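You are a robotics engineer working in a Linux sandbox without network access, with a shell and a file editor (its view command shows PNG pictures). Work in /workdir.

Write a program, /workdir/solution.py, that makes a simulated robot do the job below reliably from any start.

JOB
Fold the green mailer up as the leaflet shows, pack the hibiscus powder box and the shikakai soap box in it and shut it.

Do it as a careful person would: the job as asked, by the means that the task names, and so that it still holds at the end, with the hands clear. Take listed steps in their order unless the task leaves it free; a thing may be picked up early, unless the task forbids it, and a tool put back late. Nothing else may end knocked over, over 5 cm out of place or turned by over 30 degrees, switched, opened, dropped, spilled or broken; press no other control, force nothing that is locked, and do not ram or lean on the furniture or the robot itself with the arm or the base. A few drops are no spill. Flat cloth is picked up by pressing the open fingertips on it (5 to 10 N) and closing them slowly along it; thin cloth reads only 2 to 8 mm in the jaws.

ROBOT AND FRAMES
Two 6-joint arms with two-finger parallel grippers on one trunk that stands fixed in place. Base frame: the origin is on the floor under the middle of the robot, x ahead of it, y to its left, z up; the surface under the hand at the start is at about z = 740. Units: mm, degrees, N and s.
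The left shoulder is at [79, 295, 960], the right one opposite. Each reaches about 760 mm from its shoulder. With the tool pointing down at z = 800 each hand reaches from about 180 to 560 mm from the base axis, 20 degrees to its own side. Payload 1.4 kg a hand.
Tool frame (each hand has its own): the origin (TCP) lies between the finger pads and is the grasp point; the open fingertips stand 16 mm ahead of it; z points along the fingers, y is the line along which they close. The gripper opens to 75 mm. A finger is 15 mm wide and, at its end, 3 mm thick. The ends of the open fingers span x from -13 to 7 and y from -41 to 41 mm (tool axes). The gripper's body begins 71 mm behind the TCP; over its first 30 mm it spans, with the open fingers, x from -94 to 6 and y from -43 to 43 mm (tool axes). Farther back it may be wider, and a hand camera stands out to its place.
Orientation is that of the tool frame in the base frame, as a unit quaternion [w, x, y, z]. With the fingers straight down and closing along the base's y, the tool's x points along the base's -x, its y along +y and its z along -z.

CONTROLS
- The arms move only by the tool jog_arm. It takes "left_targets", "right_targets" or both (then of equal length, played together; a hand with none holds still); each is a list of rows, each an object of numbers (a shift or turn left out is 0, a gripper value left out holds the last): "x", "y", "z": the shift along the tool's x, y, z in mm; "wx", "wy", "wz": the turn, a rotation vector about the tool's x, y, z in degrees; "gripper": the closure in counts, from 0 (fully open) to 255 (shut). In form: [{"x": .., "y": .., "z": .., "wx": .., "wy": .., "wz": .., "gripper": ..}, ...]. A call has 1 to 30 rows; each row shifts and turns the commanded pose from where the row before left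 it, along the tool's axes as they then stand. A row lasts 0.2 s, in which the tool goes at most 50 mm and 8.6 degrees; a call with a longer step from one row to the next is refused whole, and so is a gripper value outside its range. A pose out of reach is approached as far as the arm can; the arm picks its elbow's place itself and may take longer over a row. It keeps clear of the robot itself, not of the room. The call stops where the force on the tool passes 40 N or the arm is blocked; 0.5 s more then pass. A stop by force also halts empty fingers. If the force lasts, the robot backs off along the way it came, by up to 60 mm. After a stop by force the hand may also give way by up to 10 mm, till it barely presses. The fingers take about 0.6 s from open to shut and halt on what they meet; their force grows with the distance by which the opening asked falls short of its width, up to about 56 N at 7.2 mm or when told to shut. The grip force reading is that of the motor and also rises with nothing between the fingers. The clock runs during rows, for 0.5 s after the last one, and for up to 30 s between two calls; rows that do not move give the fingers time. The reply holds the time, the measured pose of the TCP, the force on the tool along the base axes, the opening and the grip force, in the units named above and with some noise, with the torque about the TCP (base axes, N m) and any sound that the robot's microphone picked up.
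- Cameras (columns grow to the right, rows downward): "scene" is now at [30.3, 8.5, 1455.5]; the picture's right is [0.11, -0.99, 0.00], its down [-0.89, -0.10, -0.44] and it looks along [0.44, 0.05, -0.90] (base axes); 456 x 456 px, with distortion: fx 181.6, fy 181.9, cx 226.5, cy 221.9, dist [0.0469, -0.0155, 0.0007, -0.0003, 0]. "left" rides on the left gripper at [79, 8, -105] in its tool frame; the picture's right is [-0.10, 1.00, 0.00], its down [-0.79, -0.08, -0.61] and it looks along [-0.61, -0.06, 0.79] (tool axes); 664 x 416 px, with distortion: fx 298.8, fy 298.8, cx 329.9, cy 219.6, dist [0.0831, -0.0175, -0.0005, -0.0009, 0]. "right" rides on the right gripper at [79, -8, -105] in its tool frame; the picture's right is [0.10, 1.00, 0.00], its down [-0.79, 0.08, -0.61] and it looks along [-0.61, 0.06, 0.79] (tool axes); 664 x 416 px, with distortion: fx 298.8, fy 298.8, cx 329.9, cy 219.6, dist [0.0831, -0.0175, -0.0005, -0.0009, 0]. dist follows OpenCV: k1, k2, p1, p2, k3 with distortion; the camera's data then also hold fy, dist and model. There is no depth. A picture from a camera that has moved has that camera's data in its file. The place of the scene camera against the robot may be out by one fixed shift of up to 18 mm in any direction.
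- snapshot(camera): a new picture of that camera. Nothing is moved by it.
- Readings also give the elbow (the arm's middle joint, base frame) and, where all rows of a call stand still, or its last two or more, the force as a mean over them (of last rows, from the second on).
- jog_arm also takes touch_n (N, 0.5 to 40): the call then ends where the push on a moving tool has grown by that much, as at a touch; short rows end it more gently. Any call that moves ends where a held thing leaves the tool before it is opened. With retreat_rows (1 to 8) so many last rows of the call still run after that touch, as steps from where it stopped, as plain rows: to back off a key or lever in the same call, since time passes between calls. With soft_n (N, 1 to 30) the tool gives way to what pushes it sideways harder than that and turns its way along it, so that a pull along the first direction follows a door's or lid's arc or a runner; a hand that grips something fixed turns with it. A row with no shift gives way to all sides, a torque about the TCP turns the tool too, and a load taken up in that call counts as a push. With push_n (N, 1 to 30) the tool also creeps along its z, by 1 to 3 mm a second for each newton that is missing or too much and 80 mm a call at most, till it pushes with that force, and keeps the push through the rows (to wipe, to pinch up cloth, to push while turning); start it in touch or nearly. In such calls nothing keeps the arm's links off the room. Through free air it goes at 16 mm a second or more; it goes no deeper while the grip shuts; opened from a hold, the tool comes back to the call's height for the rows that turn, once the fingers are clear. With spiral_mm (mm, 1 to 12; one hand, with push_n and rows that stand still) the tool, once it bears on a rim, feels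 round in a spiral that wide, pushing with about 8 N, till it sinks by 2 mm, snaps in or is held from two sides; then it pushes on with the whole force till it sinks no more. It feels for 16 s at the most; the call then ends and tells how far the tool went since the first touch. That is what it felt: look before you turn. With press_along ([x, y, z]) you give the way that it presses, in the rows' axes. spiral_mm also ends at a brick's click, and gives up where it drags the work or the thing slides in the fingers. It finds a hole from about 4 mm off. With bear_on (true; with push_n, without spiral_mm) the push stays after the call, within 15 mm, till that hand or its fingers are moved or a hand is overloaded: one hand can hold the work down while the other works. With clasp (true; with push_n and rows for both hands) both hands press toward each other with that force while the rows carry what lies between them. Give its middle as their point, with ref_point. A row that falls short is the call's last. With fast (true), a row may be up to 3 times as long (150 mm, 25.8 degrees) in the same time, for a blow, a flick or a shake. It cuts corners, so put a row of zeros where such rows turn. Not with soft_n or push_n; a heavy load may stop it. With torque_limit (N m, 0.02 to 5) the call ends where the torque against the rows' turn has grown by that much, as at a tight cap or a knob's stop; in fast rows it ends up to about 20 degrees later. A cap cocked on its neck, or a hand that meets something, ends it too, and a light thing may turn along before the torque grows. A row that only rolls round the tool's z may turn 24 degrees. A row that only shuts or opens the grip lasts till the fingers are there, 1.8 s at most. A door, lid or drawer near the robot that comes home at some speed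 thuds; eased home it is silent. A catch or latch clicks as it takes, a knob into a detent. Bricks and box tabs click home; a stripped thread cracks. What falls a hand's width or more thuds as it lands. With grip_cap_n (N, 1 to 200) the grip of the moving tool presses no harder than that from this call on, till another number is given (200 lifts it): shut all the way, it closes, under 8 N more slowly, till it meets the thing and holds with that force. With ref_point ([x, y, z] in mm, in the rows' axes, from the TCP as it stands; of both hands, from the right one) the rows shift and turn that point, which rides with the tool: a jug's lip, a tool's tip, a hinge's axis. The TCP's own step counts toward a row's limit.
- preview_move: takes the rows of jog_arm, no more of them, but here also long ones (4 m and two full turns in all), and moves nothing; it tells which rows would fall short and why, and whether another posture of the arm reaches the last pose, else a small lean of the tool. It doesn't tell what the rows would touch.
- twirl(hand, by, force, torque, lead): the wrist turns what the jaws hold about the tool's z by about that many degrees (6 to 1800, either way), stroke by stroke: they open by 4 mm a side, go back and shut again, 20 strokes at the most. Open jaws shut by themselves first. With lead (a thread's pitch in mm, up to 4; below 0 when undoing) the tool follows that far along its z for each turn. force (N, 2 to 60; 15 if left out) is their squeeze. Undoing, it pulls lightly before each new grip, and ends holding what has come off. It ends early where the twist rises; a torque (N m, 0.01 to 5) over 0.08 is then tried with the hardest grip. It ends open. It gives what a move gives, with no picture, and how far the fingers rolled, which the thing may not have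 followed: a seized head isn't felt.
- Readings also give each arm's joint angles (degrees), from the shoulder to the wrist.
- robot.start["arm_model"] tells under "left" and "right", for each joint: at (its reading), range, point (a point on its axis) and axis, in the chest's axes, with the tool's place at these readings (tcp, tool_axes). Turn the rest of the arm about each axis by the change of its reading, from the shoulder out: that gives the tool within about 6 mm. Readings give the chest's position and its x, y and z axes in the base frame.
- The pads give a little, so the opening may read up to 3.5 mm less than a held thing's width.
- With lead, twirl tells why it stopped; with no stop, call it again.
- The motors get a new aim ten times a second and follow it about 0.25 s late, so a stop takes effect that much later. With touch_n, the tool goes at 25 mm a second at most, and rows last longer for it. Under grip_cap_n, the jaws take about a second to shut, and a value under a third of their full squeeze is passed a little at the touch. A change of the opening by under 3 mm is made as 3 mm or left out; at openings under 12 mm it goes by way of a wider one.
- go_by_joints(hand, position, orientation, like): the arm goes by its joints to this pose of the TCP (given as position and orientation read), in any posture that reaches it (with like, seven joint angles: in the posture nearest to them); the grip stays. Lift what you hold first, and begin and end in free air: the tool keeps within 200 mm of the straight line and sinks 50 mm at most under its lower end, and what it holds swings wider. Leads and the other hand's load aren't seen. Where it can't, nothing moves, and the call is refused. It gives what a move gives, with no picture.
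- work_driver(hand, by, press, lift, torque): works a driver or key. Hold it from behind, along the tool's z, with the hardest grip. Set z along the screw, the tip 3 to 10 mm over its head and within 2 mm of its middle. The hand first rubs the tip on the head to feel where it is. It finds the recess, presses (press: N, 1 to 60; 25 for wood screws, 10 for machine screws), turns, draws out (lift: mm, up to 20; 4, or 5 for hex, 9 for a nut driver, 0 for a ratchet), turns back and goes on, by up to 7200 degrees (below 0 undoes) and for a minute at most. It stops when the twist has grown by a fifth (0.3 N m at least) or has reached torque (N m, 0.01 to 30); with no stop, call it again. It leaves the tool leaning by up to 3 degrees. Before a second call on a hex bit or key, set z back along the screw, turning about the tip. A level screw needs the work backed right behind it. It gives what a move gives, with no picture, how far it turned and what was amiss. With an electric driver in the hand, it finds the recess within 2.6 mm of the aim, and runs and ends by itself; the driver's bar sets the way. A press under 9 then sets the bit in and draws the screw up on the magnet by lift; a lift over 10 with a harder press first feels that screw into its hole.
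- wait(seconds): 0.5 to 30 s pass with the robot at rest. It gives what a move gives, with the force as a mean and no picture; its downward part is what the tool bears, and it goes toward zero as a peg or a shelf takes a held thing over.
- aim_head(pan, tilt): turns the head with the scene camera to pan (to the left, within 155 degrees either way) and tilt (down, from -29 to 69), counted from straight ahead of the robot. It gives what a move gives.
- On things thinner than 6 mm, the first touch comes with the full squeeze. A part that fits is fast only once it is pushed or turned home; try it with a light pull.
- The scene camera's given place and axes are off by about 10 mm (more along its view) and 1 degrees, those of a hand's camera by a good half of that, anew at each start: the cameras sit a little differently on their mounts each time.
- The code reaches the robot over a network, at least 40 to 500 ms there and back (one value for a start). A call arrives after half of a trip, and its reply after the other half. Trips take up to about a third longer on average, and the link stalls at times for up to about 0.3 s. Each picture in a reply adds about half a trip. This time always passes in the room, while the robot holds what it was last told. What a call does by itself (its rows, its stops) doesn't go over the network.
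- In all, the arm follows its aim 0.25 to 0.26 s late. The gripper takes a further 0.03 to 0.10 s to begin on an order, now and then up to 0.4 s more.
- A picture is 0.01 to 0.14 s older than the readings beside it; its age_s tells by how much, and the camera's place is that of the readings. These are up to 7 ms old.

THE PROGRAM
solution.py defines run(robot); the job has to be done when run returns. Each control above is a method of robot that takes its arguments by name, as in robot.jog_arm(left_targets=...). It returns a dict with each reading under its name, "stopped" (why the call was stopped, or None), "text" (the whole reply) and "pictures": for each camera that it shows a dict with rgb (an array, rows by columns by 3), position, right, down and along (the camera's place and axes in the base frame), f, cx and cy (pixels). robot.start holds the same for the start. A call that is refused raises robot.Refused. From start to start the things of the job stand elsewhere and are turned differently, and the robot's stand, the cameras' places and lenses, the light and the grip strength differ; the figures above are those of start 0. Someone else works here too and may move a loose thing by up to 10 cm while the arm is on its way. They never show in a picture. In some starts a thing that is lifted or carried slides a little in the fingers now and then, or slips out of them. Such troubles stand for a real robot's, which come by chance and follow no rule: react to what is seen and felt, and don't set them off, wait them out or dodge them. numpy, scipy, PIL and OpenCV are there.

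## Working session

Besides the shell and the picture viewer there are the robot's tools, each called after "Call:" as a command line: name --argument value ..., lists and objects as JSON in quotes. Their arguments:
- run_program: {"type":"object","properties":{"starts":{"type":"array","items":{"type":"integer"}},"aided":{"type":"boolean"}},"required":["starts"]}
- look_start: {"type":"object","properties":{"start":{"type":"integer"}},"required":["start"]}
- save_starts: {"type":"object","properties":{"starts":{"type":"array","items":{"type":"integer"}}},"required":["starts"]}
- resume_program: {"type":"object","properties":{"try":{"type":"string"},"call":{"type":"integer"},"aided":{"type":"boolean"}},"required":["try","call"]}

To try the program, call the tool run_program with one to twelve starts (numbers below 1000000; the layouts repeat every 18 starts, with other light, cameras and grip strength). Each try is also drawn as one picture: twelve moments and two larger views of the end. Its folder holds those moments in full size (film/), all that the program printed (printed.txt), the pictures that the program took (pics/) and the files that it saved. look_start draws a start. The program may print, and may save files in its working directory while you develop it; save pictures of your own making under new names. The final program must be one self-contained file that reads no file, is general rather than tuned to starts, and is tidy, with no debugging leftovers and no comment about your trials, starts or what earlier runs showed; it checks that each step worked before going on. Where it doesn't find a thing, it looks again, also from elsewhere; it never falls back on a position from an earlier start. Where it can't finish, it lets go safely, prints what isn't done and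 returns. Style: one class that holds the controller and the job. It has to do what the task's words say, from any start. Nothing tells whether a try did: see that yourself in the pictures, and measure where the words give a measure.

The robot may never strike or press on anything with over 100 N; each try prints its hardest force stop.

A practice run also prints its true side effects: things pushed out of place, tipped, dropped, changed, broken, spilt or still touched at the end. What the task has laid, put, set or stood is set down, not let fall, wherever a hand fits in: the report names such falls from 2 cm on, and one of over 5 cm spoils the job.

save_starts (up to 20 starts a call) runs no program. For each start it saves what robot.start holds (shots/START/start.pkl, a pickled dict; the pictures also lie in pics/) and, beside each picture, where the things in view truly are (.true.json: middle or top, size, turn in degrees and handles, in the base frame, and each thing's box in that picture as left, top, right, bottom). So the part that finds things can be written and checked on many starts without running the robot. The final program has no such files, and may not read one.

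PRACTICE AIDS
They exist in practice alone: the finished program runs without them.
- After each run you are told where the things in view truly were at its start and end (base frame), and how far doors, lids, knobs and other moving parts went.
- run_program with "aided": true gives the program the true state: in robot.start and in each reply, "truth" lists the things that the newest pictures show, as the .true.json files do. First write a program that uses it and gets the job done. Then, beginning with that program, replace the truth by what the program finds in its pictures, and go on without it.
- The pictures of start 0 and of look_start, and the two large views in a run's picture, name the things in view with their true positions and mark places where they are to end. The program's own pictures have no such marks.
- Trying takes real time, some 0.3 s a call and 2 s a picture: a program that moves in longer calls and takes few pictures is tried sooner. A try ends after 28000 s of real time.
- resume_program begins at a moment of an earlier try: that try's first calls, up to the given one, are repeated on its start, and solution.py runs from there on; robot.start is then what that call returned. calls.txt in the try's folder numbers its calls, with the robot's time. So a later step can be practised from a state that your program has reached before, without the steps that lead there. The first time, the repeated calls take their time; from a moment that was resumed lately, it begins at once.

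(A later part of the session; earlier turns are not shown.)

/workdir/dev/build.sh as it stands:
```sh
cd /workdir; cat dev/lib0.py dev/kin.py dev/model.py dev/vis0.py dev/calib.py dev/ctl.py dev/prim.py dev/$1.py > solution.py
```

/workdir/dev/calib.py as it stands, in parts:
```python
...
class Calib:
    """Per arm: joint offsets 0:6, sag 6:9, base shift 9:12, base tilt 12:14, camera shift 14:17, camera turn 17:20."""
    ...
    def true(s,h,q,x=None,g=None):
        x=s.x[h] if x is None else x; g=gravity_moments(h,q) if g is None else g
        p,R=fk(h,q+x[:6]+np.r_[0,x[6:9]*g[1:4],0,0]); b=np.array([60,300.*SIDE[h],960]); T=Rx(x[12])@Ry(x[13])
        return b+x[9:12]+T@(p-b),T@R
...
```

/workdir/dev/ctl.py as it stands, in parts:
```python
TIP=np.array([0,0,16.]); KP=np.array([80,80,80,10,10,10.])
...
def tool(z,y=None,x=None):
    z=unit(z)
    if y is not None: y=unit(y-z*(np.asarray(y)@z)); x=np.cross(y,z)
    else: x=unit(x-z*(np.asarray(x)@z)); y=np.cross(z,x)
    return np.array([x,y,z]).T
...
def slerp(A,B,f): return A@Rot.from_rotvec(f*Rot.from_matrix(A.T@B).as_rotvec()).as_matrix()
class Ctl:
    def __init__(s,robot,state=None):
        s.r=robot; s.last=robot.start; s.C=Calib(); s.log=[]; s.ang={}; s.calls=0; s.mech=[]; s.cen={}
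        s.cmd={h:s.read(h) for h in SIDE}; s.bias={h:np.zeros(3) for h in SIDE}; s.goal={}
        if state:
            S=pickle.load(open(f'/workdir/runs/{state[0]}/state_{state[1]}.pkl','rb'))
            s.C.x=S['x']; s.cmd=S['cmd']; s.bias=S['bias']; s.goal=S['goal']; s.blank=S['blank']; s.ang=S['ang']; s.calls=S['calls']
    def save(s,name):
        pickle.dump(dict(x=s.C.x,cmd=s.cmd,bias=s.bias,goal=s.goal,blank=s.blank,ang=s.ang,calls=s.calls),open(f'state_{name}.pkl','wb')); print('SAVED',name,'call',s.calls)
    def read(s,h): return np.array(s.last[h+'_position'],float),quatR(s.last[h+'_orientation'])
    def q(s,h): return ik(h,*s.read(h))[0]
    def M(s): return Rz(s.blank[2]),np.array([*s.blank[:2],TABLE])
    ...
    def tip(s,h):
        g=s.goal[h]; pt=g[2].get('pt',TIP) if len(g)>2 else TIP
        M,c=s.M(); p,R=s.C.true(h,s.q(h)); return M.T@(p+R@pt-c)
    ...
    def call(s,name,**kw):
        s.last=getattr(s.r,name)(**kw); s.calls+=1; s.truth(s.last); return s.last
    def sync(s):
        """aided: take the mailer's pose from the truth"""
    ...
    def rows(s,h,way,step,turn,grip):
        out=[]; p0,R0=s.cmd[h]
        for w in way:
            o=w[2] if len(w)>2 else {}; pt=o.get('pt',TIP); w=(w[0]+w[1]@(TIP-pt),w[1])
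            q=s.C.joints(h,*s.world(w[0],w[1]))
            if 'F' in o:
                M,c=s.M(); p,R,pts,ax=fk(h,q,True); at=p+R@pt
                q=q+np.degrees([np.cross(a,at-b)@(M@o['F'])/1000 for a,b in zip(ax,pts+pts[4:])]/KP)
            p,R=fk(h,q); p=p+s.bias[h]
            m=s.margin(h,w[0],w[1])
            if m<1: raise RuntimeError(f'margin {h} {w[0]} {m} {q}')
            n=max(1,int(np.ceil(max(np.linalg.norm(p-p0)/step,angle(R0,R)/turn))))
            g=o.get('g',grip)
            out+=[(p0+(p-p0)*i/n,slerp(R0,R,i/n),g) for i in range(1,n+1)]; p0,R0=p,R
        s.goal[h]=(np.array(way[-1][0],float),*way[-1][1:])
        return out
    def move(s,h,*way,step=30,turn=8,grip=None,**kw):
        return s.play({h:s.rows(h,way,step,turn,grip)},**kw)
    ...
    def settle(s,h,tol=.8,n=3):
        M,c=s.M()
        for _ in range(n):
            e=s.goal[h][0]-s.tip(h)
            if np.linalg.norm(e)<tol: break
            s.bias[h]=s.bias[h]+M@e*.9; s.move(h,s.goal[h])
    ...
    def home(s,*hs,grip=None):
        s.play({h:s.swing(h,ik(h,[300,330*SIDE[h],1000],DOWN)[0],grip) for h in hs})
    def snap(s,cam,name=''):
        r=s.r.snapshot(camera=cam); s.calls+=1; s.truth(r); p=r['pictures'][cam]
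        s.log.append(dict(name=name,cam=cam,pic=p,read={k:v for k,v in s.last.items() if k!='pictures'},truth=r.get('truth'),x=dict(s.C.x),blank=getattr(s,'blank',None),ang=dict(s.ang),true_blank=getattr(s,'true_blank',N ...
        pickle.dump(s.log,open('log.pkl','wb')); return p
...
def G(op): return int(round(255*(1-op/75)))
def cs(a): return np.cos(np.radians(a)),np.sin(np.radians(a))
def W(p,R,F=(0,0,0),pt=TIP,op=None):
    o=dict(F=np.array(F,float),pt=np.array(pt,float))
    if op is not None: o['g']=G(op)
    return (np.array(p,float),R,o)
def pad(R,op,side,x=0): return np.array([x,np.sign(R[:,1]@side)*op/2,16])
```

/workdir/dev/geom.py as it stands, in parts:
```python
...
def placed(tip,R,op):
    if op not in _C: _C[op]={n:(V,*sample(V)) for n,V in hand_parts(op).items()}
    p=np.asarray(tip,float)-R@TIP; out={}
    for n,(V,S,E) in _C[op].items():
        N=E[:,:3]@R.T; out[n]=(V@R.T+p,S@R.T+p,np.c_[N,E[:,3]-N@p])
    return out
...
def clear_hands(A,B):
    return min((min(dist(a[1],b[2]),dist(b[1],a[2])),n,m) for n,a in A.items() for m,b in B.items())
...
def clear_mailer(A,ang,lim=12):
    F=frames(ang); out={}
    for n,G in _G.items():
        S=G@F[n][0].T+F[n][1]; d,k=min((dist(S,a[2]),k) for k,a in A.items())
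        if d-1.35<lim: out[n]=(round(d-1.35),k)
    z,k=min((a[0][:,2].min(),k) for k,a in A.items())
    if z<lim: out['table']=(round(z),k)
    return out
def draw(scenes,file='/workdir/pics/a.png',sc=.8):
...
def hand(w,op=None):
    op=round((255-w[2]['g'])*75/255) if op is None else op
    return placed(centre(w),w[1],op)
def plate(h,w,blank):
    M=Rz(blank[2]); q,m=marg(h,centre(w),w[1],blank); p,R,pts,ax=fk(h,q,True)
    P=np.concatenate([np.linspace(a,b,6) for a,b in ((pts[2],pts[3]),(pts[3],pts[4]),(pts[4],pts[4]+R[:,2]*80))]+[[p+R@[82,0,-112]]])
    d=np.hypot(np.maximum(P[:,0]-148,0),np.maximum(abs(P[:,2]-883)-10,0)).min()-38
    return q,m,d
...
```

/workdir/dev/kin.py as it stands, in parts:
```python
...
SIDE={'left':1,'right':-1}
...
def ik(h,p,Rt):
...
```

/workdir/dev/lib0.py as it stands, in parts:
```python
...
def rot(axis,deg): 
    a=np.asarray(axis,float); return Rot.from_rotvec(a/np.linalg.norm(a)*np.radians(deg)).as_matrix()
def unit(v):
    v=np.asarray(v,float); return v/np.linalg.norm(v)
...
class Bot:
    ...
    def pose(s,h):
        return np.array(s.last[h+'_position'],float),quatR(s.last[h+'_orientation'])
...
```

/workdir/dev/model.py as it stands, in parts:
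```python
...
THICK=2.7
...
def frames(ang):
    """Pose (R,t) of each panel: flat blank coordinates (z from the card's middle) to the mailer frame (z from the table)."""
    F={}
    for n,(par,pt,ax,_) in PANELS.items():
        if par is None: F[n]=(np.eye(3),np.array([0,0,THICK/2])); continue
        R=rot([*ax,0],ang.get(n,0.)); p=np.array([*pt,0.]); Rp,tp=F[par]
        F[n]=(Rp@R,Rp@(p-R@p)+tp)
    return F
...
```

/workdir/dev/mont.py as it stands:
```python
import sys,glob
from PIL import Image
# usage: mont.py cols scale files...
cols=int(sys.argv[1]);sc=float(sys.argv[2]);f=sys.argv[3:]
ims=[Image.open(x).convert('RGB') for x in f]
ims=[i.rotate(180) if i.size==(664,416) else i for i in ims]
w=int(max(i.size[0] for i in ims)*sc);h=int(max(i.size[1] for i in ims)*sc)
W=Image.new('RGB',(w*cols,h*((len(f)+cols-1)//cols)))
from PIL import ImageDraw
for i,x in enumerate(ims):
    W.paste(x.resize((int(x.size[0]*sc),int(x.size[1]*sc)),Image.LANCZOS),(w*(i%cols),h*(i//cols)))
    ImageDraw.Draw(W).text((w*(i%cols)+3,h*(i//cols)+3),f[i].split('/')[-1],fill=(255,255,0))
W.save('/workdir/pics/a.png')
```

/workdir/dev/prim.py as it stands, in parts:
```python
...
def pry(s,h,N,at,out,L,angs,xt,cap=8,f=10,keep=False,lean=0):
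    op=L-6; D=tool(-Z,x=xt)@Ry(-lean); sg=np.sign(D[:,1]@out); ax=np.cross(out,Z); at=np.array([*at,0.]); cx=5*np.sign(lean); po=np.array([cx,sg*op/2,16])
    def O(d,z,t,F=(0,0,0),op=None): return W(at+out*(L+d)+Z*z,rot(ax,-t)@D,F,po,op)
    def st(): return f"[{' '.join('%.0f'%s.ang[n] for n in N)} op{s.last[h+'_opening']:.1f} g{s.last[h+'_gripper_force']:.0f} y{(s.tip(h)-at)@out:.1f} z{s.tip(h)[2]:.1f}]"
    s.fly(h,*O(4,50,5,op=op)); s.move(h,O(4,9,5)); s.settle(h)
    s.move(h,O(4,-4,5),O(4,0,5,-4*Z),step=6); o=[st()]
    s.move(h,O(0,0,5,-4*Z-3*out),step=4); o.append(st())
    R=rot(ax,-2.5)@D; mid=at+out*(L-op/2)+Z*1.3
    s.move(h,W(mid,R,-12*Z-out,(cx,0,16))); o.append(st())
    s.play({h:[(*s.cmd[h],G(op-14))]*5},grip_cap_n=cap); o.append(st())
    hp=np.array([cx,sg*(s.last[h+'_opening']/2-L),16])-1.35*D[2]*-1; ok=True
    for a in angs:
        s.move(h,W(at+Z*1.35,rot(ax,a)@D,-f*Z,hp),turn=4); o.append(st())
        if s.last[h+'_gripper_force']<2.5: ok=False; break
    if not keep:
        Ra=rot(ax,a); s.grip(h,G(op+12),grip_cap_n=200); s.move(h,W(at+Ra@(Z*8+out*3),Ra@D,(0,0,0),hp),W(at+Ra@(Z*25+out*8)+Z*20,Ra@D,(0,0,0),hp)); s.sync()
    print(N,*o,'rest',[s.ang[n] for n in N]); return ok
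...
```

View /workdir/pics/a.png

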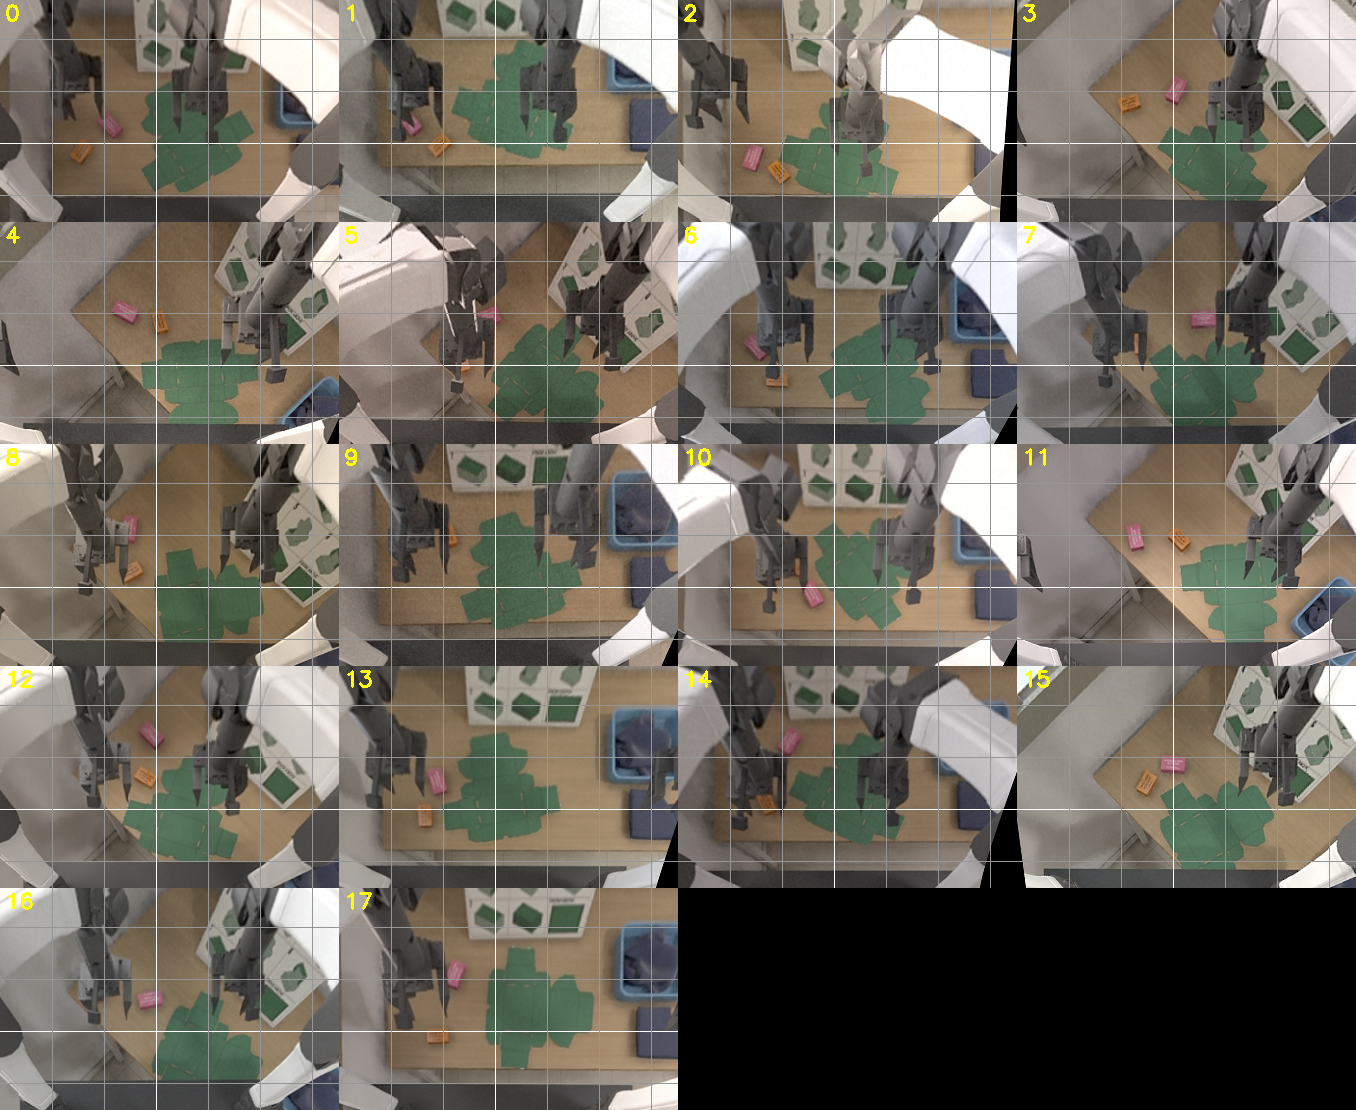

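```bash
cd /workdir/dev; cat > dry.py <<'E'
"""dry run of an experiment: python3 dry.py eN [x y yaw]"""
import sys
exec(open('/workdir/dev/geom.py').read()); exec(open('/workdir/dev/prim.py').read()); exec(open(f'/workdir/dev/{sys.argv[1]}.py').read())
class Mock:
    start=None
def _init(s,robot,state=None):
    s.C=Calib(); s.log=[]; s.calls=0; s.mech=[]; s.bias={h:np.zeros(3) for h in SIDE}; s.dry=True
    S=pickle.load(open(f'/workdir/runs/{state[0]}/state_{state[1]}.pkl','rb')); s.C.x=S['x']; s.cmd=S['cmd']; s.goal=S['goal']; s.blank=S['blank']; s.ang=S['ang']
    if len(sys.argv)>4: s.blank=np.array(sys.argv[2:5],float)
    s.op={h:0 for h in SIDE}; s.true_blank=(0,)*5; s.pend=[]; s.shots=[]; Mock.s=s
    s.last={'time':0,**{h+k:v for h in SIDE for k,v in (('_opening',50),('_gripper_force',9),('_wrist_force',np.zeros(3)))}}
def _hand(s,h):
    M,c=s.M(); p,R=s.C.true(h,ik(h,*s.cmd[h])[0]); return placed(M.T@(p+R@TIP-c),M.T@R,s.op[h])
_rows=Ctl.rows
def rows(s,h,way,*a):
    s.pend+=[(h,w) for w in way]; return _rows(s,h,way,*a)
def play(s,paths,**kw):
    for h,v in paths.items():
        s.cmd[h]=v[-1][:2]; g=[r[2] for r in v if r[2] is not None]
        if not s.pend and g: s.op[h]=round((255-g[-1])*75/255)
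    for h,w in s.pend:
        o=w[2]; s.ang.update(o.get('ang',{}))
        if 'g' in o: s.op[h]=round((255-o['g'])*75/255)
        A=hand(w,s.op[h]); q,m,d=plate(h,w,s.blank); other=_hand(s,'left' if h=='right' else 'right'); c=clear_hands(A,other)[0]
        if o.get('show'): s.shots.append((dict(s.ang),[A,other]))
        f=lambda D:' '.join(f'{k}:{v[0]}({v[1]})' for k,v in D.items() if v[0]<(8 if v[1][0]!='f' else -1))
        line=f"{h[0]} {np.round(w[0]).astype(int)} m{m:.0f}"+(f' PLATE{d:.0f}' if d<25 else '')+(f' HANDS{c:.0f}' if c<25 else '')+' '+f(clear_mailer(A,s.ang)); o2=f(clear_mailer(other,s.ang))
        if m<8 or len(line)>28 or o2 or os.environ.get('V'): sys.stdout.write(line+(' || '+o2 if o2 else '')+(f' q{np.round(q).astype(int)}' if m<8 else '')+'\n')
    s.pend=[]
    for h in paths: s.last[h+'_opening']=s.op[h]
    return True
_fly=Ctl.fly
def fly(s,h,tip,R,o={},grip=None):
    s.pend.append((h,(tip,R,o))); return _fly(s,h,tip,R,o,grip)
Ctl.__init__=_init; Ctl.rows=rows; Ctl.play=play; Ctl.fly=fly; Ctl.LIMIT=-1e9
Ctl.read=lambda s,h:s.cmd[h]
for k in ('snap','sync','settle','save','call'): setattr(Ctl,k,lambda s,*a,**k:None)
Ctl.guess=lambda s,**k:s.ang.update(k)
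def place(s,goal,*a,**k):
    if len(sys.argv)<5: s.blank=np.array(goal,float)
def print(*a): sys.stdout.write('--- '+str(a[0])[:30]+'\n')
run(None)
if Mock.s.shots: draw(Mock.s.shots)
E
python3 - <<'E'
t=open('ctl.py').read()
t=t.replace("if m<1: raise","if m<s.LIMIT: raise").replace("class Ctl:\n","class Ctl:\n    LIMIT=1\n    def guess(s,**k): pass\n")
t=t.replace("def W(p,R,F=(0,0,0),pt=TIP,op=None):\n    o=dict(F=np.array(F,float),pt=np.array(pt,float))","def W(p,R,F=(0,0,0),pt=TIP,op=None,show=0,**ang):\n    o=dict(F=np.array(F,float),pt=np.array(pt,float),ang=ang,show=show)")
open('ctl.py','w').write(t)
t=open('prim.py').read()
t=t.replace("s.move(h,W(at+Z*1.35,rot(ax,a)@D,-f*Z,hp),turn=4)","s.move(h,W(at+Z*1.35,rot(ax,a)@D,-f*Z,hp,**{N[0]:a}),turn=4)").replace("s.play({h:[(*s.cmd[h],G(op-14))]*5},grip_cap_n=cap);","s.play({h:[(*s.cmd[h],G(op-(14 if s.LIMIT>0 else 0)))]*5},grip_cap_n=cap);")
t=t.replace("Ra=rot(ax,a); s.grip","s.guess(**{N[0]:max(0,.55*a-7)}); Ra=rot(ax,a); s.grip")
open('prim.py','w').write(t)
E
cat >> prim.py <<'E'
def aim(t,az,side=1):
    c,n=cs(az); ct,st=cs(t); return tool([st*c,st*n,-ct],x=side*np.array([-n,c,0]))
def A(s,*N): return ' '.join(f'{n}={s.ang[n]:.0f}' for n in N)
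def hold(s,h,p,R,f=14,pt=TIP,back=None):
    p=np.array([*p,THICK]); back=Z*70 if back is None else back
    s.fly(h,*W(p+back,R,pt=pt,op=0)); s.move(h,W(p+Z*12,R,pt=pt)); s.settle(h); s.move(h,W(p-Z*8,R,pt=pt),W(p,R,-f*Z,pt),step=8)
def leave(s,h,d=(0,0,90)):
    g=s.goal[h]; pt=g[2]['pt']; s.move(h,W(g[0]+unit(d)*6,g[1],pt=pt),W(g[0]+d,g[1],pt=pt)); s.home(h)
def arc(y0,sg,x,r,a,v=0):
    """point behind a wall hinged at y0 that lies flat toward sg*y"""
    c,n=cs(a); return np.array([x,y0+sg*(r*c+v*n),1.35+r*n-v*c])
E
cat > e23.py <<'E'
def run(robot):
    s=Ctl(robot,('028_start13','near')); h='right'; N=('back','lid','wingR','bearR','tuck')
    place(s,(385,-10,-90)); s.save('nominal')
    pry(s,h,['wingR','lid'],(82,182),X,54,(10,22,32),-Y,lean=30); s.save('wing')
    hold(s,'left',(-40,-25),aim(35,90)); s.sync(); print('hold')
    R=aim(58,152); lo=pad(R,6,-Z)
    s.fly(h,*W([145,160,50],R,pt=lo,op=0)); s.move(h,W([143,162,8],R,pt=lo)); s.settle(h); s.move(h,W([143,162,-1],R,-2*Z,lo),step=5); print('down',s.tip(h),A(s,*N))
    s.move(h,W([100,180,0],R,-Z,lo,wingR=33),step=8); print('in',s.tip(h),A(s,*N))
    s.move(h,W([92,180,14],R,pt=lo,back=6),W([70,175,25],R,pt=lo,back=14),step=8); print('under',s.tip(h),A(s,*N)); s.snap(h)
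    for a,r,az in ((25,95,160),(45,88,172),(70,85,180),(95,85,180),(115,85,180),(124,85,180)):
        s.move(h,W(arc(56.5,1,68,r,a,5),aim(58,az),back=min(a,120),show=a in(45,115)),step=12); print(a,s.tip(h),A(s,*N),s.true_blank)
    s.snap('scene'); s.call('wait',seconds=10)
    s.move(h,*[W(arc(56.5,1,68,85,a,5),aim(58,180),back=max(a,71)) for a in (100,80,60)],W(arc(56.5,1,170,85,60,5),aim(58,175))); print('rest',A(s,*N))
    s.home(h); leave(s,'left',(0,-20,80)); s.snap('scene'); s.sync(); s.save('back')
E
python3 dry.py e23
```

```text
r [140 182  -4] m44 wingR:-2(f+1_0) table:-5(f-1_0)
r [ 82 182   1] m31 wingR:-2(f+1_0)
r [ 82 182   1] m19 wingR:-2(f+1_0)
r [ 82 182   1] m9 wingR:-2(f+1_0)
r [ 76 182  45] m5  q[ 32  71  36  58 131  18]
--- ['wingR', 'lid']
l [-40 -25  -5] m59 base:-3(f-1_0) table:-7(f-1_0)
--- hold
r [145 160  50] m39  || front:-8(f-1_1) table:-43(f-1_0)
r [143 162   8] m39  || front:-8(f-1_1) table:-43(f-1_0)
r [143 162  -1] m39  || front:-8(f-1_1) table:-43(f-1_0)
--- down
r [100 180   0] m42 wingR:-6(f+1_1) || front:-8(f-1_1) table:-43(f-1_0)
--- in
r [ 92 180  14] m43 wingR:-7(f+1_1) || front:-8(f-1_1) table:-43(f-1_0)
r [ 70 175  25] m45 lid:-4(f-1_0) wingR:-9(f-1_2) || front:-8(f-1_1) table:-43(f-1_0)
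--- under
r [ 68 145  37] m39 lid:-4(f-1_0) wingR:-10(f+1_2) || front:-8(f-1_1) table:-43(f-1_0)
--- 25
r [ 68 122  60] m33 lid:-4(f+1_0) wingR:-10(f+1_2) || front:-8(f-1_1) table:-43(f-1_0)
--- 45
r [68 90 80] m31 lid:-4(f-1_0) wingR:-4(f-1_0) || front:-8(f-1_1) table:-43(f-1_0)
--- 70
r [68 54 86] m31 lid:-2(f+1_0) wingR:-2(f-1_0) || front:-8(f-1_1) table:-43(f-1_0)
--- 95
r [68 25 80] m31 lid:-2(f-1_0) || front:-8(f-1_1) table:-43(f-1_0)
--- 115
r [68 13 75] m31 lid:-4(f-1_0) wingR:-4(f-1_0) || front:-8(f-1_1) table:-43(f-1_0)
--- 124
r [68 47 86] m31 lid:-2(f+1_0) wingR:-2(f-1_0) || front:-8(f-1_1) table:-43(f-1_0)
r [68 76 84] m31 lid:-4(f+1_0) wingR:-3(f+1_0) || front:-8(f-1_1) table:-43(f-1_0)
r [ 68 103  72] m31 wingR:4(body) || front:-8(f-1_1) table:-43(f-1_0)
r [170 103  72] m30  || front:-8(f-1_1) table:-43(f-1_0)
--- rest
```

```bash
cd /workdir/dev; python3 - <<'E'
t=open('dry.py').read()
t=t.replace("other=_hand(s,'left' if h=='right' else 'right'); c=clear_hands(A,other)[0]","oh='left' if h=='right' else 'right'; other=_hand(s,oh); c=clear_hands(A,other)[0]\n        if s.pose.get(oh): other=hand(s.pose[oh],s.op[oh]); c=min(c,clear_hands(A,other)[0])\n        s.pose[h]=w")
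t=t.replace("s.pend=[]; s.shots=[]","s.pend=[]; s.pose={}; s.shots=[]").replace("        if not s.pend and g:","        if not s.pend and len(v)>6: s.pose[h]=None\n        if not s.pend and g:")
t=t.replace("(8 if v[1][0]!='f' else -1)","(8 if v[1][0]!='f' else -3 if v[1][-1]=='0' else 0)").replace("len(line)>28","len(line.split('] ')[1].split())>1")
open('dry.py','w').write(t)
E
sh build.sh e23
```

```text
(no output)
```

Call:
resume_program --try "028_start13" --call 46 --aided true

```text
start 13: the program ran to its end; ended at 162 s after 48 calls; force stops 0; side effects: none; picture: runs/033_start13/film.png
truly, at the start (base frame, mm): green mailer middle [409.0, -35.0, 741.0], turned -80.0 degrees; hibiscus powder box middle [502.0, 205.0, 749.0], turned 17.0 degrees; green mailer inside top [413.0, -35.0, 743.0], turned -80.0 degrees; shikakai soap box middle [372.0, 252.0, 749.0], turned -177.0 degrees; green mailer left inner wall middle [376.0, 156.0, 741.0], turned to 0.0 degrees (shut 90.0, open 0.0); green mailer left wall top middle [382.0, 122.0, 741.0], turned to 0.0 degrees (shut 90.0, open 0.0); green mailer left outer wall middle [388.0, 88.0, 741.0], turned to -0.0 degrees (shut 90.0, open 0.0); green mailer left front ear middle [304.0, 63.0, 741.0], turned to -0.0 degrees (shut 90.0, open 0.0); folded uniform shorts middle [378.0, -617.0, 763.0], turned -90.0 degrees; green mailer left back ear middle [475.0, 93.0, 741.0], turned to 0.0 degrees (shut 90.0, open 0.0); folded uniform shorts middle [366.0, -627.0, 747.0], turned -91.0 degrees; green mailer right inner wall middle [442.0, -227.0, 741.0], turned to 0.0 degrees (shut 90.0, open 0.0); green mailer left lid wing middle [563.0, 98.0, 741.0], turned to 0.0 degrees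 (shut 90.0, open 0.0); green mailer front wall middle [323.0, -50.0, 741.0], turned to 0.0 degrees (shut 90.0, open 0.0); green mailer right front ear middle [343.0, -163.0, 741.0], turned to -0.0 degrees (shut 90.0, open 0.0); green mailer right wall top middle [436.0, -193.0, 741.0], turned to 0.0 degrees (shut 90.0, open 0.0)
truly, at the end (base frame, mm): green mailer middle [391.0, -14.0, 742.0], turned -82.0 degrees; hibiscus powder box middle [502.0, 205.0, 749.0], turned 17.0 degrees; green mailer inside top [395.0, -13.0, 743.0], turned -82.0 degrees; shikakai soap box middle [372.0, 252.0, 749.0], turned -177.0 degrees; green mailer left inner wall middle [363.0, 179.0, 742.0], turned to 0.1 degrees (shut 90.0, open 0.0); green mailer right inner wall middle [419.0, -206.0, 742.0], turned to 0.0 degrees (shut 90.0, open 0.0); green mailer right front ear middle [322.0, -140.0, 742.0], turned to 0.0 degrees (shut 90.0, open 0.0); green mailer right wall top middle [414.0, -172.0, 742.0], turned to 0.0 degrees (shut 90.0, open 0.0); green mailer left wall top middle [368.0, 145.0, 742.0], turned to -0.1 degrees (shut 90.0, open 0.0); green mailer right outer wall middle [409.0, -137.0, 742.0], turned to 0.1 degrees (shut 90.0, open 0.0); green mailer left outer wall middle [373.0, 110.0, 742.0], turned to 0.1 degrees (shut 90.0, open 0.0); green mailer left front ear middle [289.0, 88.0, 742.0], turned to 0.2 degrees (shut 90.0, open 0.0); folded uniform shorts middle [378.0, -617.0, 763.0], turned -90.0 degrees; green mailer left back ear middle [460.0, 113.0, 742.0], turned to 0.1 degrees (shut 90.0, open 0.0); folded uniform shorts middle [366.0, -627.0, 747.0], turned -91.0 degrees; green mailer right back ear middle [493.0, -115.0, 742.0], turned to 0.3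 degrees (shut 90.0, open 0.0)
truly, parts that move: green mailer left inner wall turns from 90 (shut) to 0 (open) degrees: 0 at the start, 0 to 0.1 on the way, 0.1 at the end; green mailer left wall top turns from 90 (shut) to 0 (open) degrees: 0 at the start, -0.1 to 0 on the way, -0.1 at the end; green mailer left outer wall turns from 90 (shut) to 0 (open) degrees: -0 at the start, -0 to 0.2 on the way, 0.1 at the end; green mailer left front ear turns from 90 (shut) to 0 (open) degrees: -0 at the start, -0 to 0.2 on the way, 0.2 at the end; green mailer left back ear turns from 90 (shut) to 0 (open) degrees: 0 at the start, 0 to 0.1 on the way, 0.1 at the end; green mailer right inner wall turns from 90 (shut) to 0 (open) degrees: 0 at the start, 0 to 0 on the way, 0 at the end; green mailer left lid wing turns from 90 (shut) to 0 (open) degrees: 0 at the start, 0 to 0.1 on the way, 0.1 at the end; green mailer front wall turns from 90 (shut) to 0 (open) degrees: 0 at the start, 0 to 0.2 on the way, 0.2 at the end
left [-194.    0.    0.] [-16.5  78.3   0. ] want [388.8 -19.7 -90.4] got [385.6 -20.5 -89.8]
SAVED nominal call 52
['wingR', 'lid'] [0 0 op48.1 g0 y58.8 z0.0] [0 0 op48.3 g2 y54.5 z0.3] [0 0 op47.9 g0 y32.5 z-1.2] [0 0 op44.5 g11 y31.3 z-0.9] [12 0 op44.3 g10 y0.5 z1.8] [24 0 op44.3 g10 y-0.9 z2.1] [34 0 op44.3 g10 y-1.4 z1.2] rest [9.1, 0.0]
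SAVED wing call 66
hold
down [142.  158.9  -1.2] back=-0 lid=-0 wingR=8 bearR=0 tuck=0
in [112.7 183.   -0.3] back=0 lid=-0 wingR=17 bearR=0 tuck=0
under [ 83.9 183.6  15.6] back=3 lid=1 wingR=35 bearR=0 tuck=0
25 [ 80.9 157.9  26.6] back=6 lid=3 wingR=38 bearR=0 tuck=0 (391.0, -14.0, 741.0, -82.0, 0)
45 [ 68.5 122.   55. ] back=0 lid=-0 wingR=15 bearR=0 tuck=0 (391.0, -14.0, 741.0, -82.0, 0)
70 [66.  90.1 75.3] back=0 lid=-0 wingR=15 bearR=0 tuck=0 (391.0, -14.0, 741.0, -82.0, 0)
95 [67.  53.3 81.9] back=0 lid=-0 wingR=15 bearR=0 tuck=0 (391.0, -14.0, 741.0, -82.0, 0)
115 [67.1 23.9 76.7] back=0 lid=-0 wingR=15 bearR=0 tuck=0 (391.0, -14.0, 741.0, -82.0, 0)
124 [67.1 11.9 71. ] back=0 lid=-0 wingR=15 bearR=0 tuck=0 (391.0, -14.0, 741.0, -82.0, 0)
rest back=0 lid=-0 wingR=15 bearR=0 tuck=0
SAVED back call 94
```

```bash
cd /workdir/dev; cat > e23.py <<'E'
def run(robot):
    s=Ctl(robot,('033_start13','wing')); h='right'; N=('back','lid','wingR')
    def say(t): print(t,s.tip(h),A(s,*N),s.true_blank,s.M()[0].T@s.last[h+'_wrist_force'])
    hold(s,'left',(-40,-25),aim(35,90),18); s.sync(); print('hold',s.blank)
    R=aim(62,155); lo=pad(R,6,-Z)
    s.fly(h,*W([148,168,50],R,pt=lo,op=0)); s.move(h,W([146,168,8],R,pt=lo)); s.settle(h); s.move(h,W([146,168,1],R,pt=lo),step=5); s.settle(h); say('down')
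    for x,y,z in ((124,178,0),(118,180,14),(104,182,10),(88,182,5),(68,180,5),(64,170,20)):
        s.move(h,W([x,y,z],R,-X,lo),step=8); say(x)
        if x in(124,68): s.snap(h)
    for a,r,az in ((25,95,160),(45,88,172),(70,85,180),(95,85,180),(115,85,180),(124,85,180)):
        s.move(h,W(arc(56.5,1,62,r,a,5),aim(60,az),back=min(a,120),show=a in(45,115)),step=12); say(a)
    s.snap('scene'); s.call('wait',seconds=10)
    s.move(h,*[W(arc(56.5,1,62,85,a,5),aim(60,180),back=max(a,71)) for a in (100,80,60)],W(arc(56.5,1,170,85,60,5),aim(60,175))); print('rest',A(s,*N))
    s.home(h); leave(s,'left',(0,-20,80)); s.snap('scene'); s.sync(); s.save('back')
E
python3 dry.py e23 | grep -v wingR; sh build.sh e23
```

```text
l [-40 -25  -5] m59 table:-7(f-1_0)
--- hold
--- down
--- 124
--- 118
--- 104
--- 88
--- 68
--- 64
--- 25
--- 45
--- 70
--- 95
--- 115
--- 124
--- rest
```

Call:
resume_program --try "033_start13" --call 66 --aided true

```text
start 13: the program ran to its end; ended at 168 s after 36 calls; force stops 0; side effects: none; picture: runs/034_start13/film.png
truly, at the start (base frame, mm): green mailer middle [409.0, -35.0, 741.0], turned -80.0 degrees; hibiscus powder box middle [502.0, 205.0, 749.0], turned 17.0 degrees; green mailer inside top [413.0, -35.0, 743.0], turned -80.0 degrees; shikakai soap box middle [372.0, 252.0, 749.0], turned -177.0 degrees; green mailer left inner wall middle [376.0, 156.0, 741.0], turned to 0.0 degrees (shut 90.0, open 0.0); green mailer left wall top middle [382.0, 122.0, 741.0], turned to 0.0 degrees (shut 90.0, open 0.0); green mailer left outer wall middle [388.0, 88.0, 741.0], turned to -0.0 degrees (shut 90.0, open 0.0); green mailer left front ear middle [304.0, 63.0, 741.0], turned to -0.0 degrees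 (shut 90.0, open 0.0); folded uniform shorts middle [378.0, -617.0, 763.0], turned -90.0 degrees; green mailer left back ear middle [475.0, 93.0, 741.0], turned to 0.0 degrees (shut 90.0, open 0.0); folded uniform shorts middle [366.0, -627.0, 747.0], turned -91.0 degrees; green mailer right inner wall middle [442.0, -227.0, 741.0], turned to 0.0 degrees (shut 90.0, open 0.0); green mailer left lid wing middle [563.0, 98.0, 741.0], turned to 0.0 degrees (shut 90.0, open 0.0); green mailer front wall middle [323.0, -50.0, 741.0], turned to 0.0 degrees (shut 90.0, open 0.0); green mailer right front ear middle [343.0, -163.0, 741.0], turned to -0.0 degrees (shut 90.0, open 0.0); green mailer right wall top middle [436.0, -193.0, 741.0], turned to 0.0 degrees (shut 90.0, open 0.0)
truly, at the end (base frame, mm): green mailer middle [393.0, -12.0, 742.0], turned -81.0 degrees; hibiscus powder box middle [502.0, 205.0, 749.0], turned 17.0 degrees; green mailer inside top [397.0, -11.0, 743.0], turned -81.0 degrees; shikakai soap box middle [372.0, 252.0, 749.0], turned -177.0 degrees; green mailer left inner wall middle [361.0, 180.0, 742.0], turned to 0.1 degrees (shut 90.0, open 0.0); green mailer right inner wall middle [425.0, -203.0, 742.0], turned to 0.0 degrees (shut 90.0, open 0.0); green mailer right front ear middle [327.0, -140.0, 742.0], turned to 0.0 degrees (shut 90.0, open 0.0); green mailer left wall top middle [367.0, 146.0, 742.0], turned to -0.1 degrees (shut 90.0, open 0.0); green mailer right wall top middle [420.0, -170.0, 742.0], turned to 0.0 degrees (shut 90.0, open 0.0); green mailer right outer wall middle [414.0, -135.0, 742.0], turned to 0.1 degrees (shut 90.0, open 0.0); green mailer left outer wall middle [373.0, 111.0, 742.0], turned to 0.2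 degrees (shut 90.0, open 0.0); green mailer left front ear middle [289.0, 87.0, 742.0], turned to 0.1 degrees (shut 90.0, open 0.0); green mailer left back ear middle [460.0, 116.0, 742.0], turned to 0.1 degrees (shut 90.0, open 0.0); folded uniform shorts middle [378.0, -617.0, 763.0], turned -90.0 degrees; folded uniform shorts middle [366.0, -627.0, 747.0], turned -91.0 degrees; green mailer right back ear middle [498.0, -111.0, 742.0], turned to 0.3 degrees (shut 90.0, open 0.0)
truly, parts that move: green mailer left inner wall turns from 90 (shut) to 0 (open) degrees: 0 at the start, 0 to 0.1 on the way, 0.1 at the end; green mailer left wall top turns from 90 (shut) to 0 (open) degrees: 0 at the start, -0.1 to 0 on the way, -0.1 at the end; green mailer left outer wall turns from 90 (shut) to 0 (open) degrees: -0 at the start, -0 to 0.4 on the way, 0.2 at the end; green mailer left front ear turns from 90 (shut) to 0 (open) degrees: -0 at the start, -0 to 0.1 on the way, 0.1 at the end; green mailer left back ear turns from 90 (shut) to 0 (open) degrees: 0 at the start, 0 to 0.1 on the way, 0.1 at the end; green mailer right inner wall turns from 90 (shut) to 0 (open) degrees: 0 at the start, 0 to 0 on the way, 0 at the end; green mailer left lid wing turns from 90 (shut) to 0 (open) degrees: 0 at the start, 0 to 0.1 on the way, 0.1 at the end; green mailer front wall turns from 90 (shut) to 0 (open) degrees: 0 at the start, 0 to 0.2 on the way, 0.2 at the end
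hold [385.8 -20.3 -89.9]
down [144.5 169.2   1.9] back=-0 lid=-0 wingR=8 (386.0, -20.0, 741.0, -90.0, 0) [ 0.6 -0.6 -0.5]
124 [122.5 174.6  -0.6] back=0 lid=-0 wingR=16 (386.0, -20.0, 741.0, -89.0, 0) [ 1.8 -5.   3.8]
118 [117.6 175.4   4.8] back=0 lid=-0 wingR=22 (387.0, -20.0, 741.0, -89.0, 0) [ 1.7  0.8 -1.5]
104 [107.2 179.9   5.3] back=1 lid=-0 wingR=25 (388.0, -19.0, 741.0, -88.0, 0) [ 2.6 -1.4 -1.2]
88 [ 93.3 184.3   4.2] back=2 lid=0 wingR=26 (390.0, -16.0, 741.0, -85.0, 0) [ 2.8 -3.3  2.6]
68 [ 76.9 188.4   4.9] back=1 lid=0 wingR=30 (392.0, -13.0, 741.0, -82.0, 0) [ 3.4  1.8 -0.6]
64 [ 70.5 175.    9.8] back=5 lid=1 wingR=32 (393.0, -13.0, 741.0, -81.0, 0) [ 2.9  3.2 -2.2]
25 [ 72.6 156.9  24.1] back=11 lid=2 wingR=33 (393.0, -13.0, 741.0, -81.0, 0) [ 2.9  6.5 -5.6]
45 [ 61.  121.   52.6] back=-0 lid=0 wingR=12 (393.0, -12.0, 741.0, -81.0, 0) [-0.4 -1.   0. ]
70 [60.1 89.3 74. ] back=-0 lid=0 wingR=12 (393.0, -12.0, 741.0, -81.0, 0) [-0.8 -4.5  0.7]
95 [60.3 53.5 81.1] back=-0 lid=0 wingR=12 (393.0, -12.0, 741.0, -81.0, 0) [ 0.1  1.8 -0.4]
115 [61.3 24.8 77.3] back=-0 lid=0 wingR=12 (393.0, -12.0, 741.0, -81.0, 0) [-0.5  4.4 -2.7]
124 [59.8 11.8 70.8] back=-0 lid=0 wingR=12 (393.0, -12.0, 741.0, -81.0, 0) [ 0.   0.9 -0.8]
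rest back=-0 lid=0 wingR=12
SAVED back call 102
```

```bash
cd /workdir; ls runs/034_start13/pics | tail -8; python3 dev/mont.py 2 1 $(ls runs/034_start13/pics/*right.png | tail -2)
```

```text
106_right.json
106_right.png
112_right.json
112_right.png
121_scene.json
121_scene.png
129_scene.json
129_scene.png
```

View /workdir/pics/a.png

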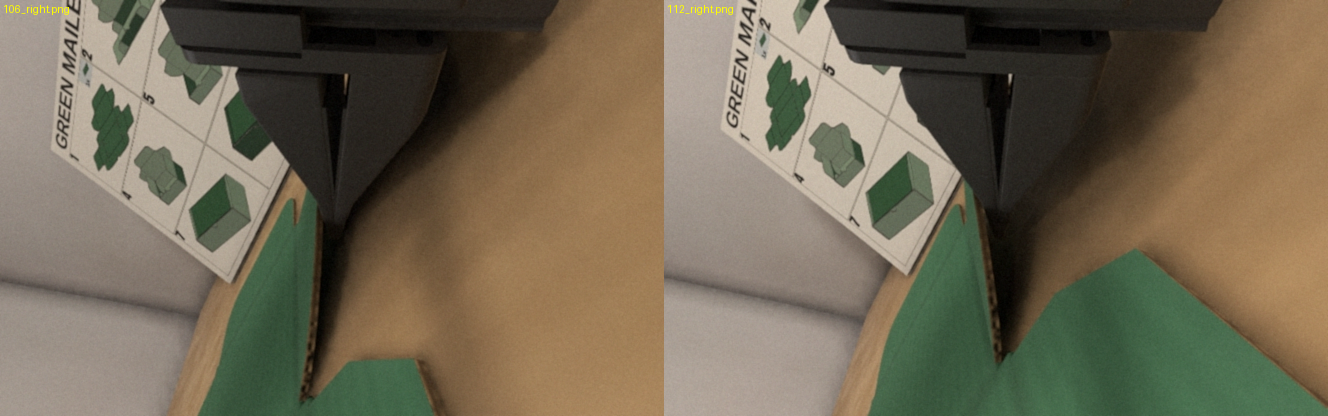

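```bash
cd /workdir/dev; cat >> prim.py <<'E'
def on_panel(name,ang,pt,az,side,tilt=0,lift=0,F=(0,0,0),op=None,depth=8,show=0):
    """fingers on the two faces of a panel; pt: pivot on the flat blank; az: direction in the blank from which the hand comes"""
    Rp,tp=frames(ang)[name]; c,n=cs(az); u=np.array([c,n,0]); R=Rp@rot(np.cross(u,Z),tilt)@tool(-u,x=side*np.array([n,-c,0]))
    return W(Rp@[*pt,lift]+tp,R,F,(0,0,16-depth),op,show,**ang)
def take(s,h,name,ang,edge,az,side,N,deep=24,t=27,cap=12,op=22):
    """edge: point on the free edge; the panel is raised to t degrees on the lower finger, then pinched"""
    c,n=cs(az); u=np.array([c,n]); e=np.array(edge,float); a0=ang[name]
    def P(d,a,lift,op=None): return on_panel(name,{**ang,name:a},e-u*d,az,side,t-a,lift,op=op,depth=0)
    def st(): return f"[{A(s,*N)} op{s.last[h+'_opening']:.1f} {s.tip(h)-s.goal[h][0]}]"
    w=P(-10,a0,op/2-5,op); s.fly(h,w[0]+Z*50,*w[1:]); s.move(h,w); s.settle(h); o=[st()]
    s.move(h,P(9,a0,op/2-4),step=6); o.append(st())
    s.move(h,P(11,t,op/2-2),P(deep,t,op/2-3),step=8); o.append(st())
    s.move(h,P(deep,t,0,0),P(deep,t,0),P(deep,t,0),P(deep,t,0),step=10,grip_cap_n=cap); o.append(st()); print('take',*o); return e-u*(deep-8)
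E
cat > e23.py <<'E'
def run(robot):
    s=Ctl(robot,('033_start13','wing')); h='right'; N=('back','lid','wingR')
    def say(t): print(t,s.tip(h)-s.goal[h][0],A(s,*N),s.true_blank,s.last[h+'_opening'],s.last[h+'_gripper_force'])
    hold(s,'left',(-40,-20),aim(35,90),18); s.sync(); print('hold',s.blank)
    pt=take(s,h,'wingR',{'wingR':s.ang['wingR']},(136,178),-25,1,N,cap=10); s.snap(h)
    P=lambda a,w,b,op=None,d=0:on_panel('wingR',dict(back=a,wingR=w),pt+d*np.array(cs(b)),b,1,show=a in(60,120),op=op)
    for ks in (((15,27,-22),(30,25,-10)),((45,22,3),(60,20,15)),((75,17,27),(90,15,35)),((105,12,38),(123,10,40))):
        s.move(h,*[P(*k) for k in ks],step=14,turn=6); say(ks[-1][0])
    s.snap('scene'); s.call('wait',seconds=10); say('held')
    s.move(h,P(105,12,38),P(90,15,35),P(72,15,30),step=14); s.move(h,P(72,15,30,40),P(72,15,30,40),P(72,15,30,40,70),grip_cap_n=200); print('rest',A(s,*N))
    s.home(h); leave(s,'left',(0,-20,80)); s.snap('scene'); s.sync(); s.save('back')
E
python3 dry.py e23; sh build.sh e23
```

```text
l [-40 -20  -5] m59 table:-7(f-1_0)
--- hold
--- take
--- 30
--- 60
--- 90
r [121 -19 105] m14 HANDS23 
--- 123
--- held
--- rest
```

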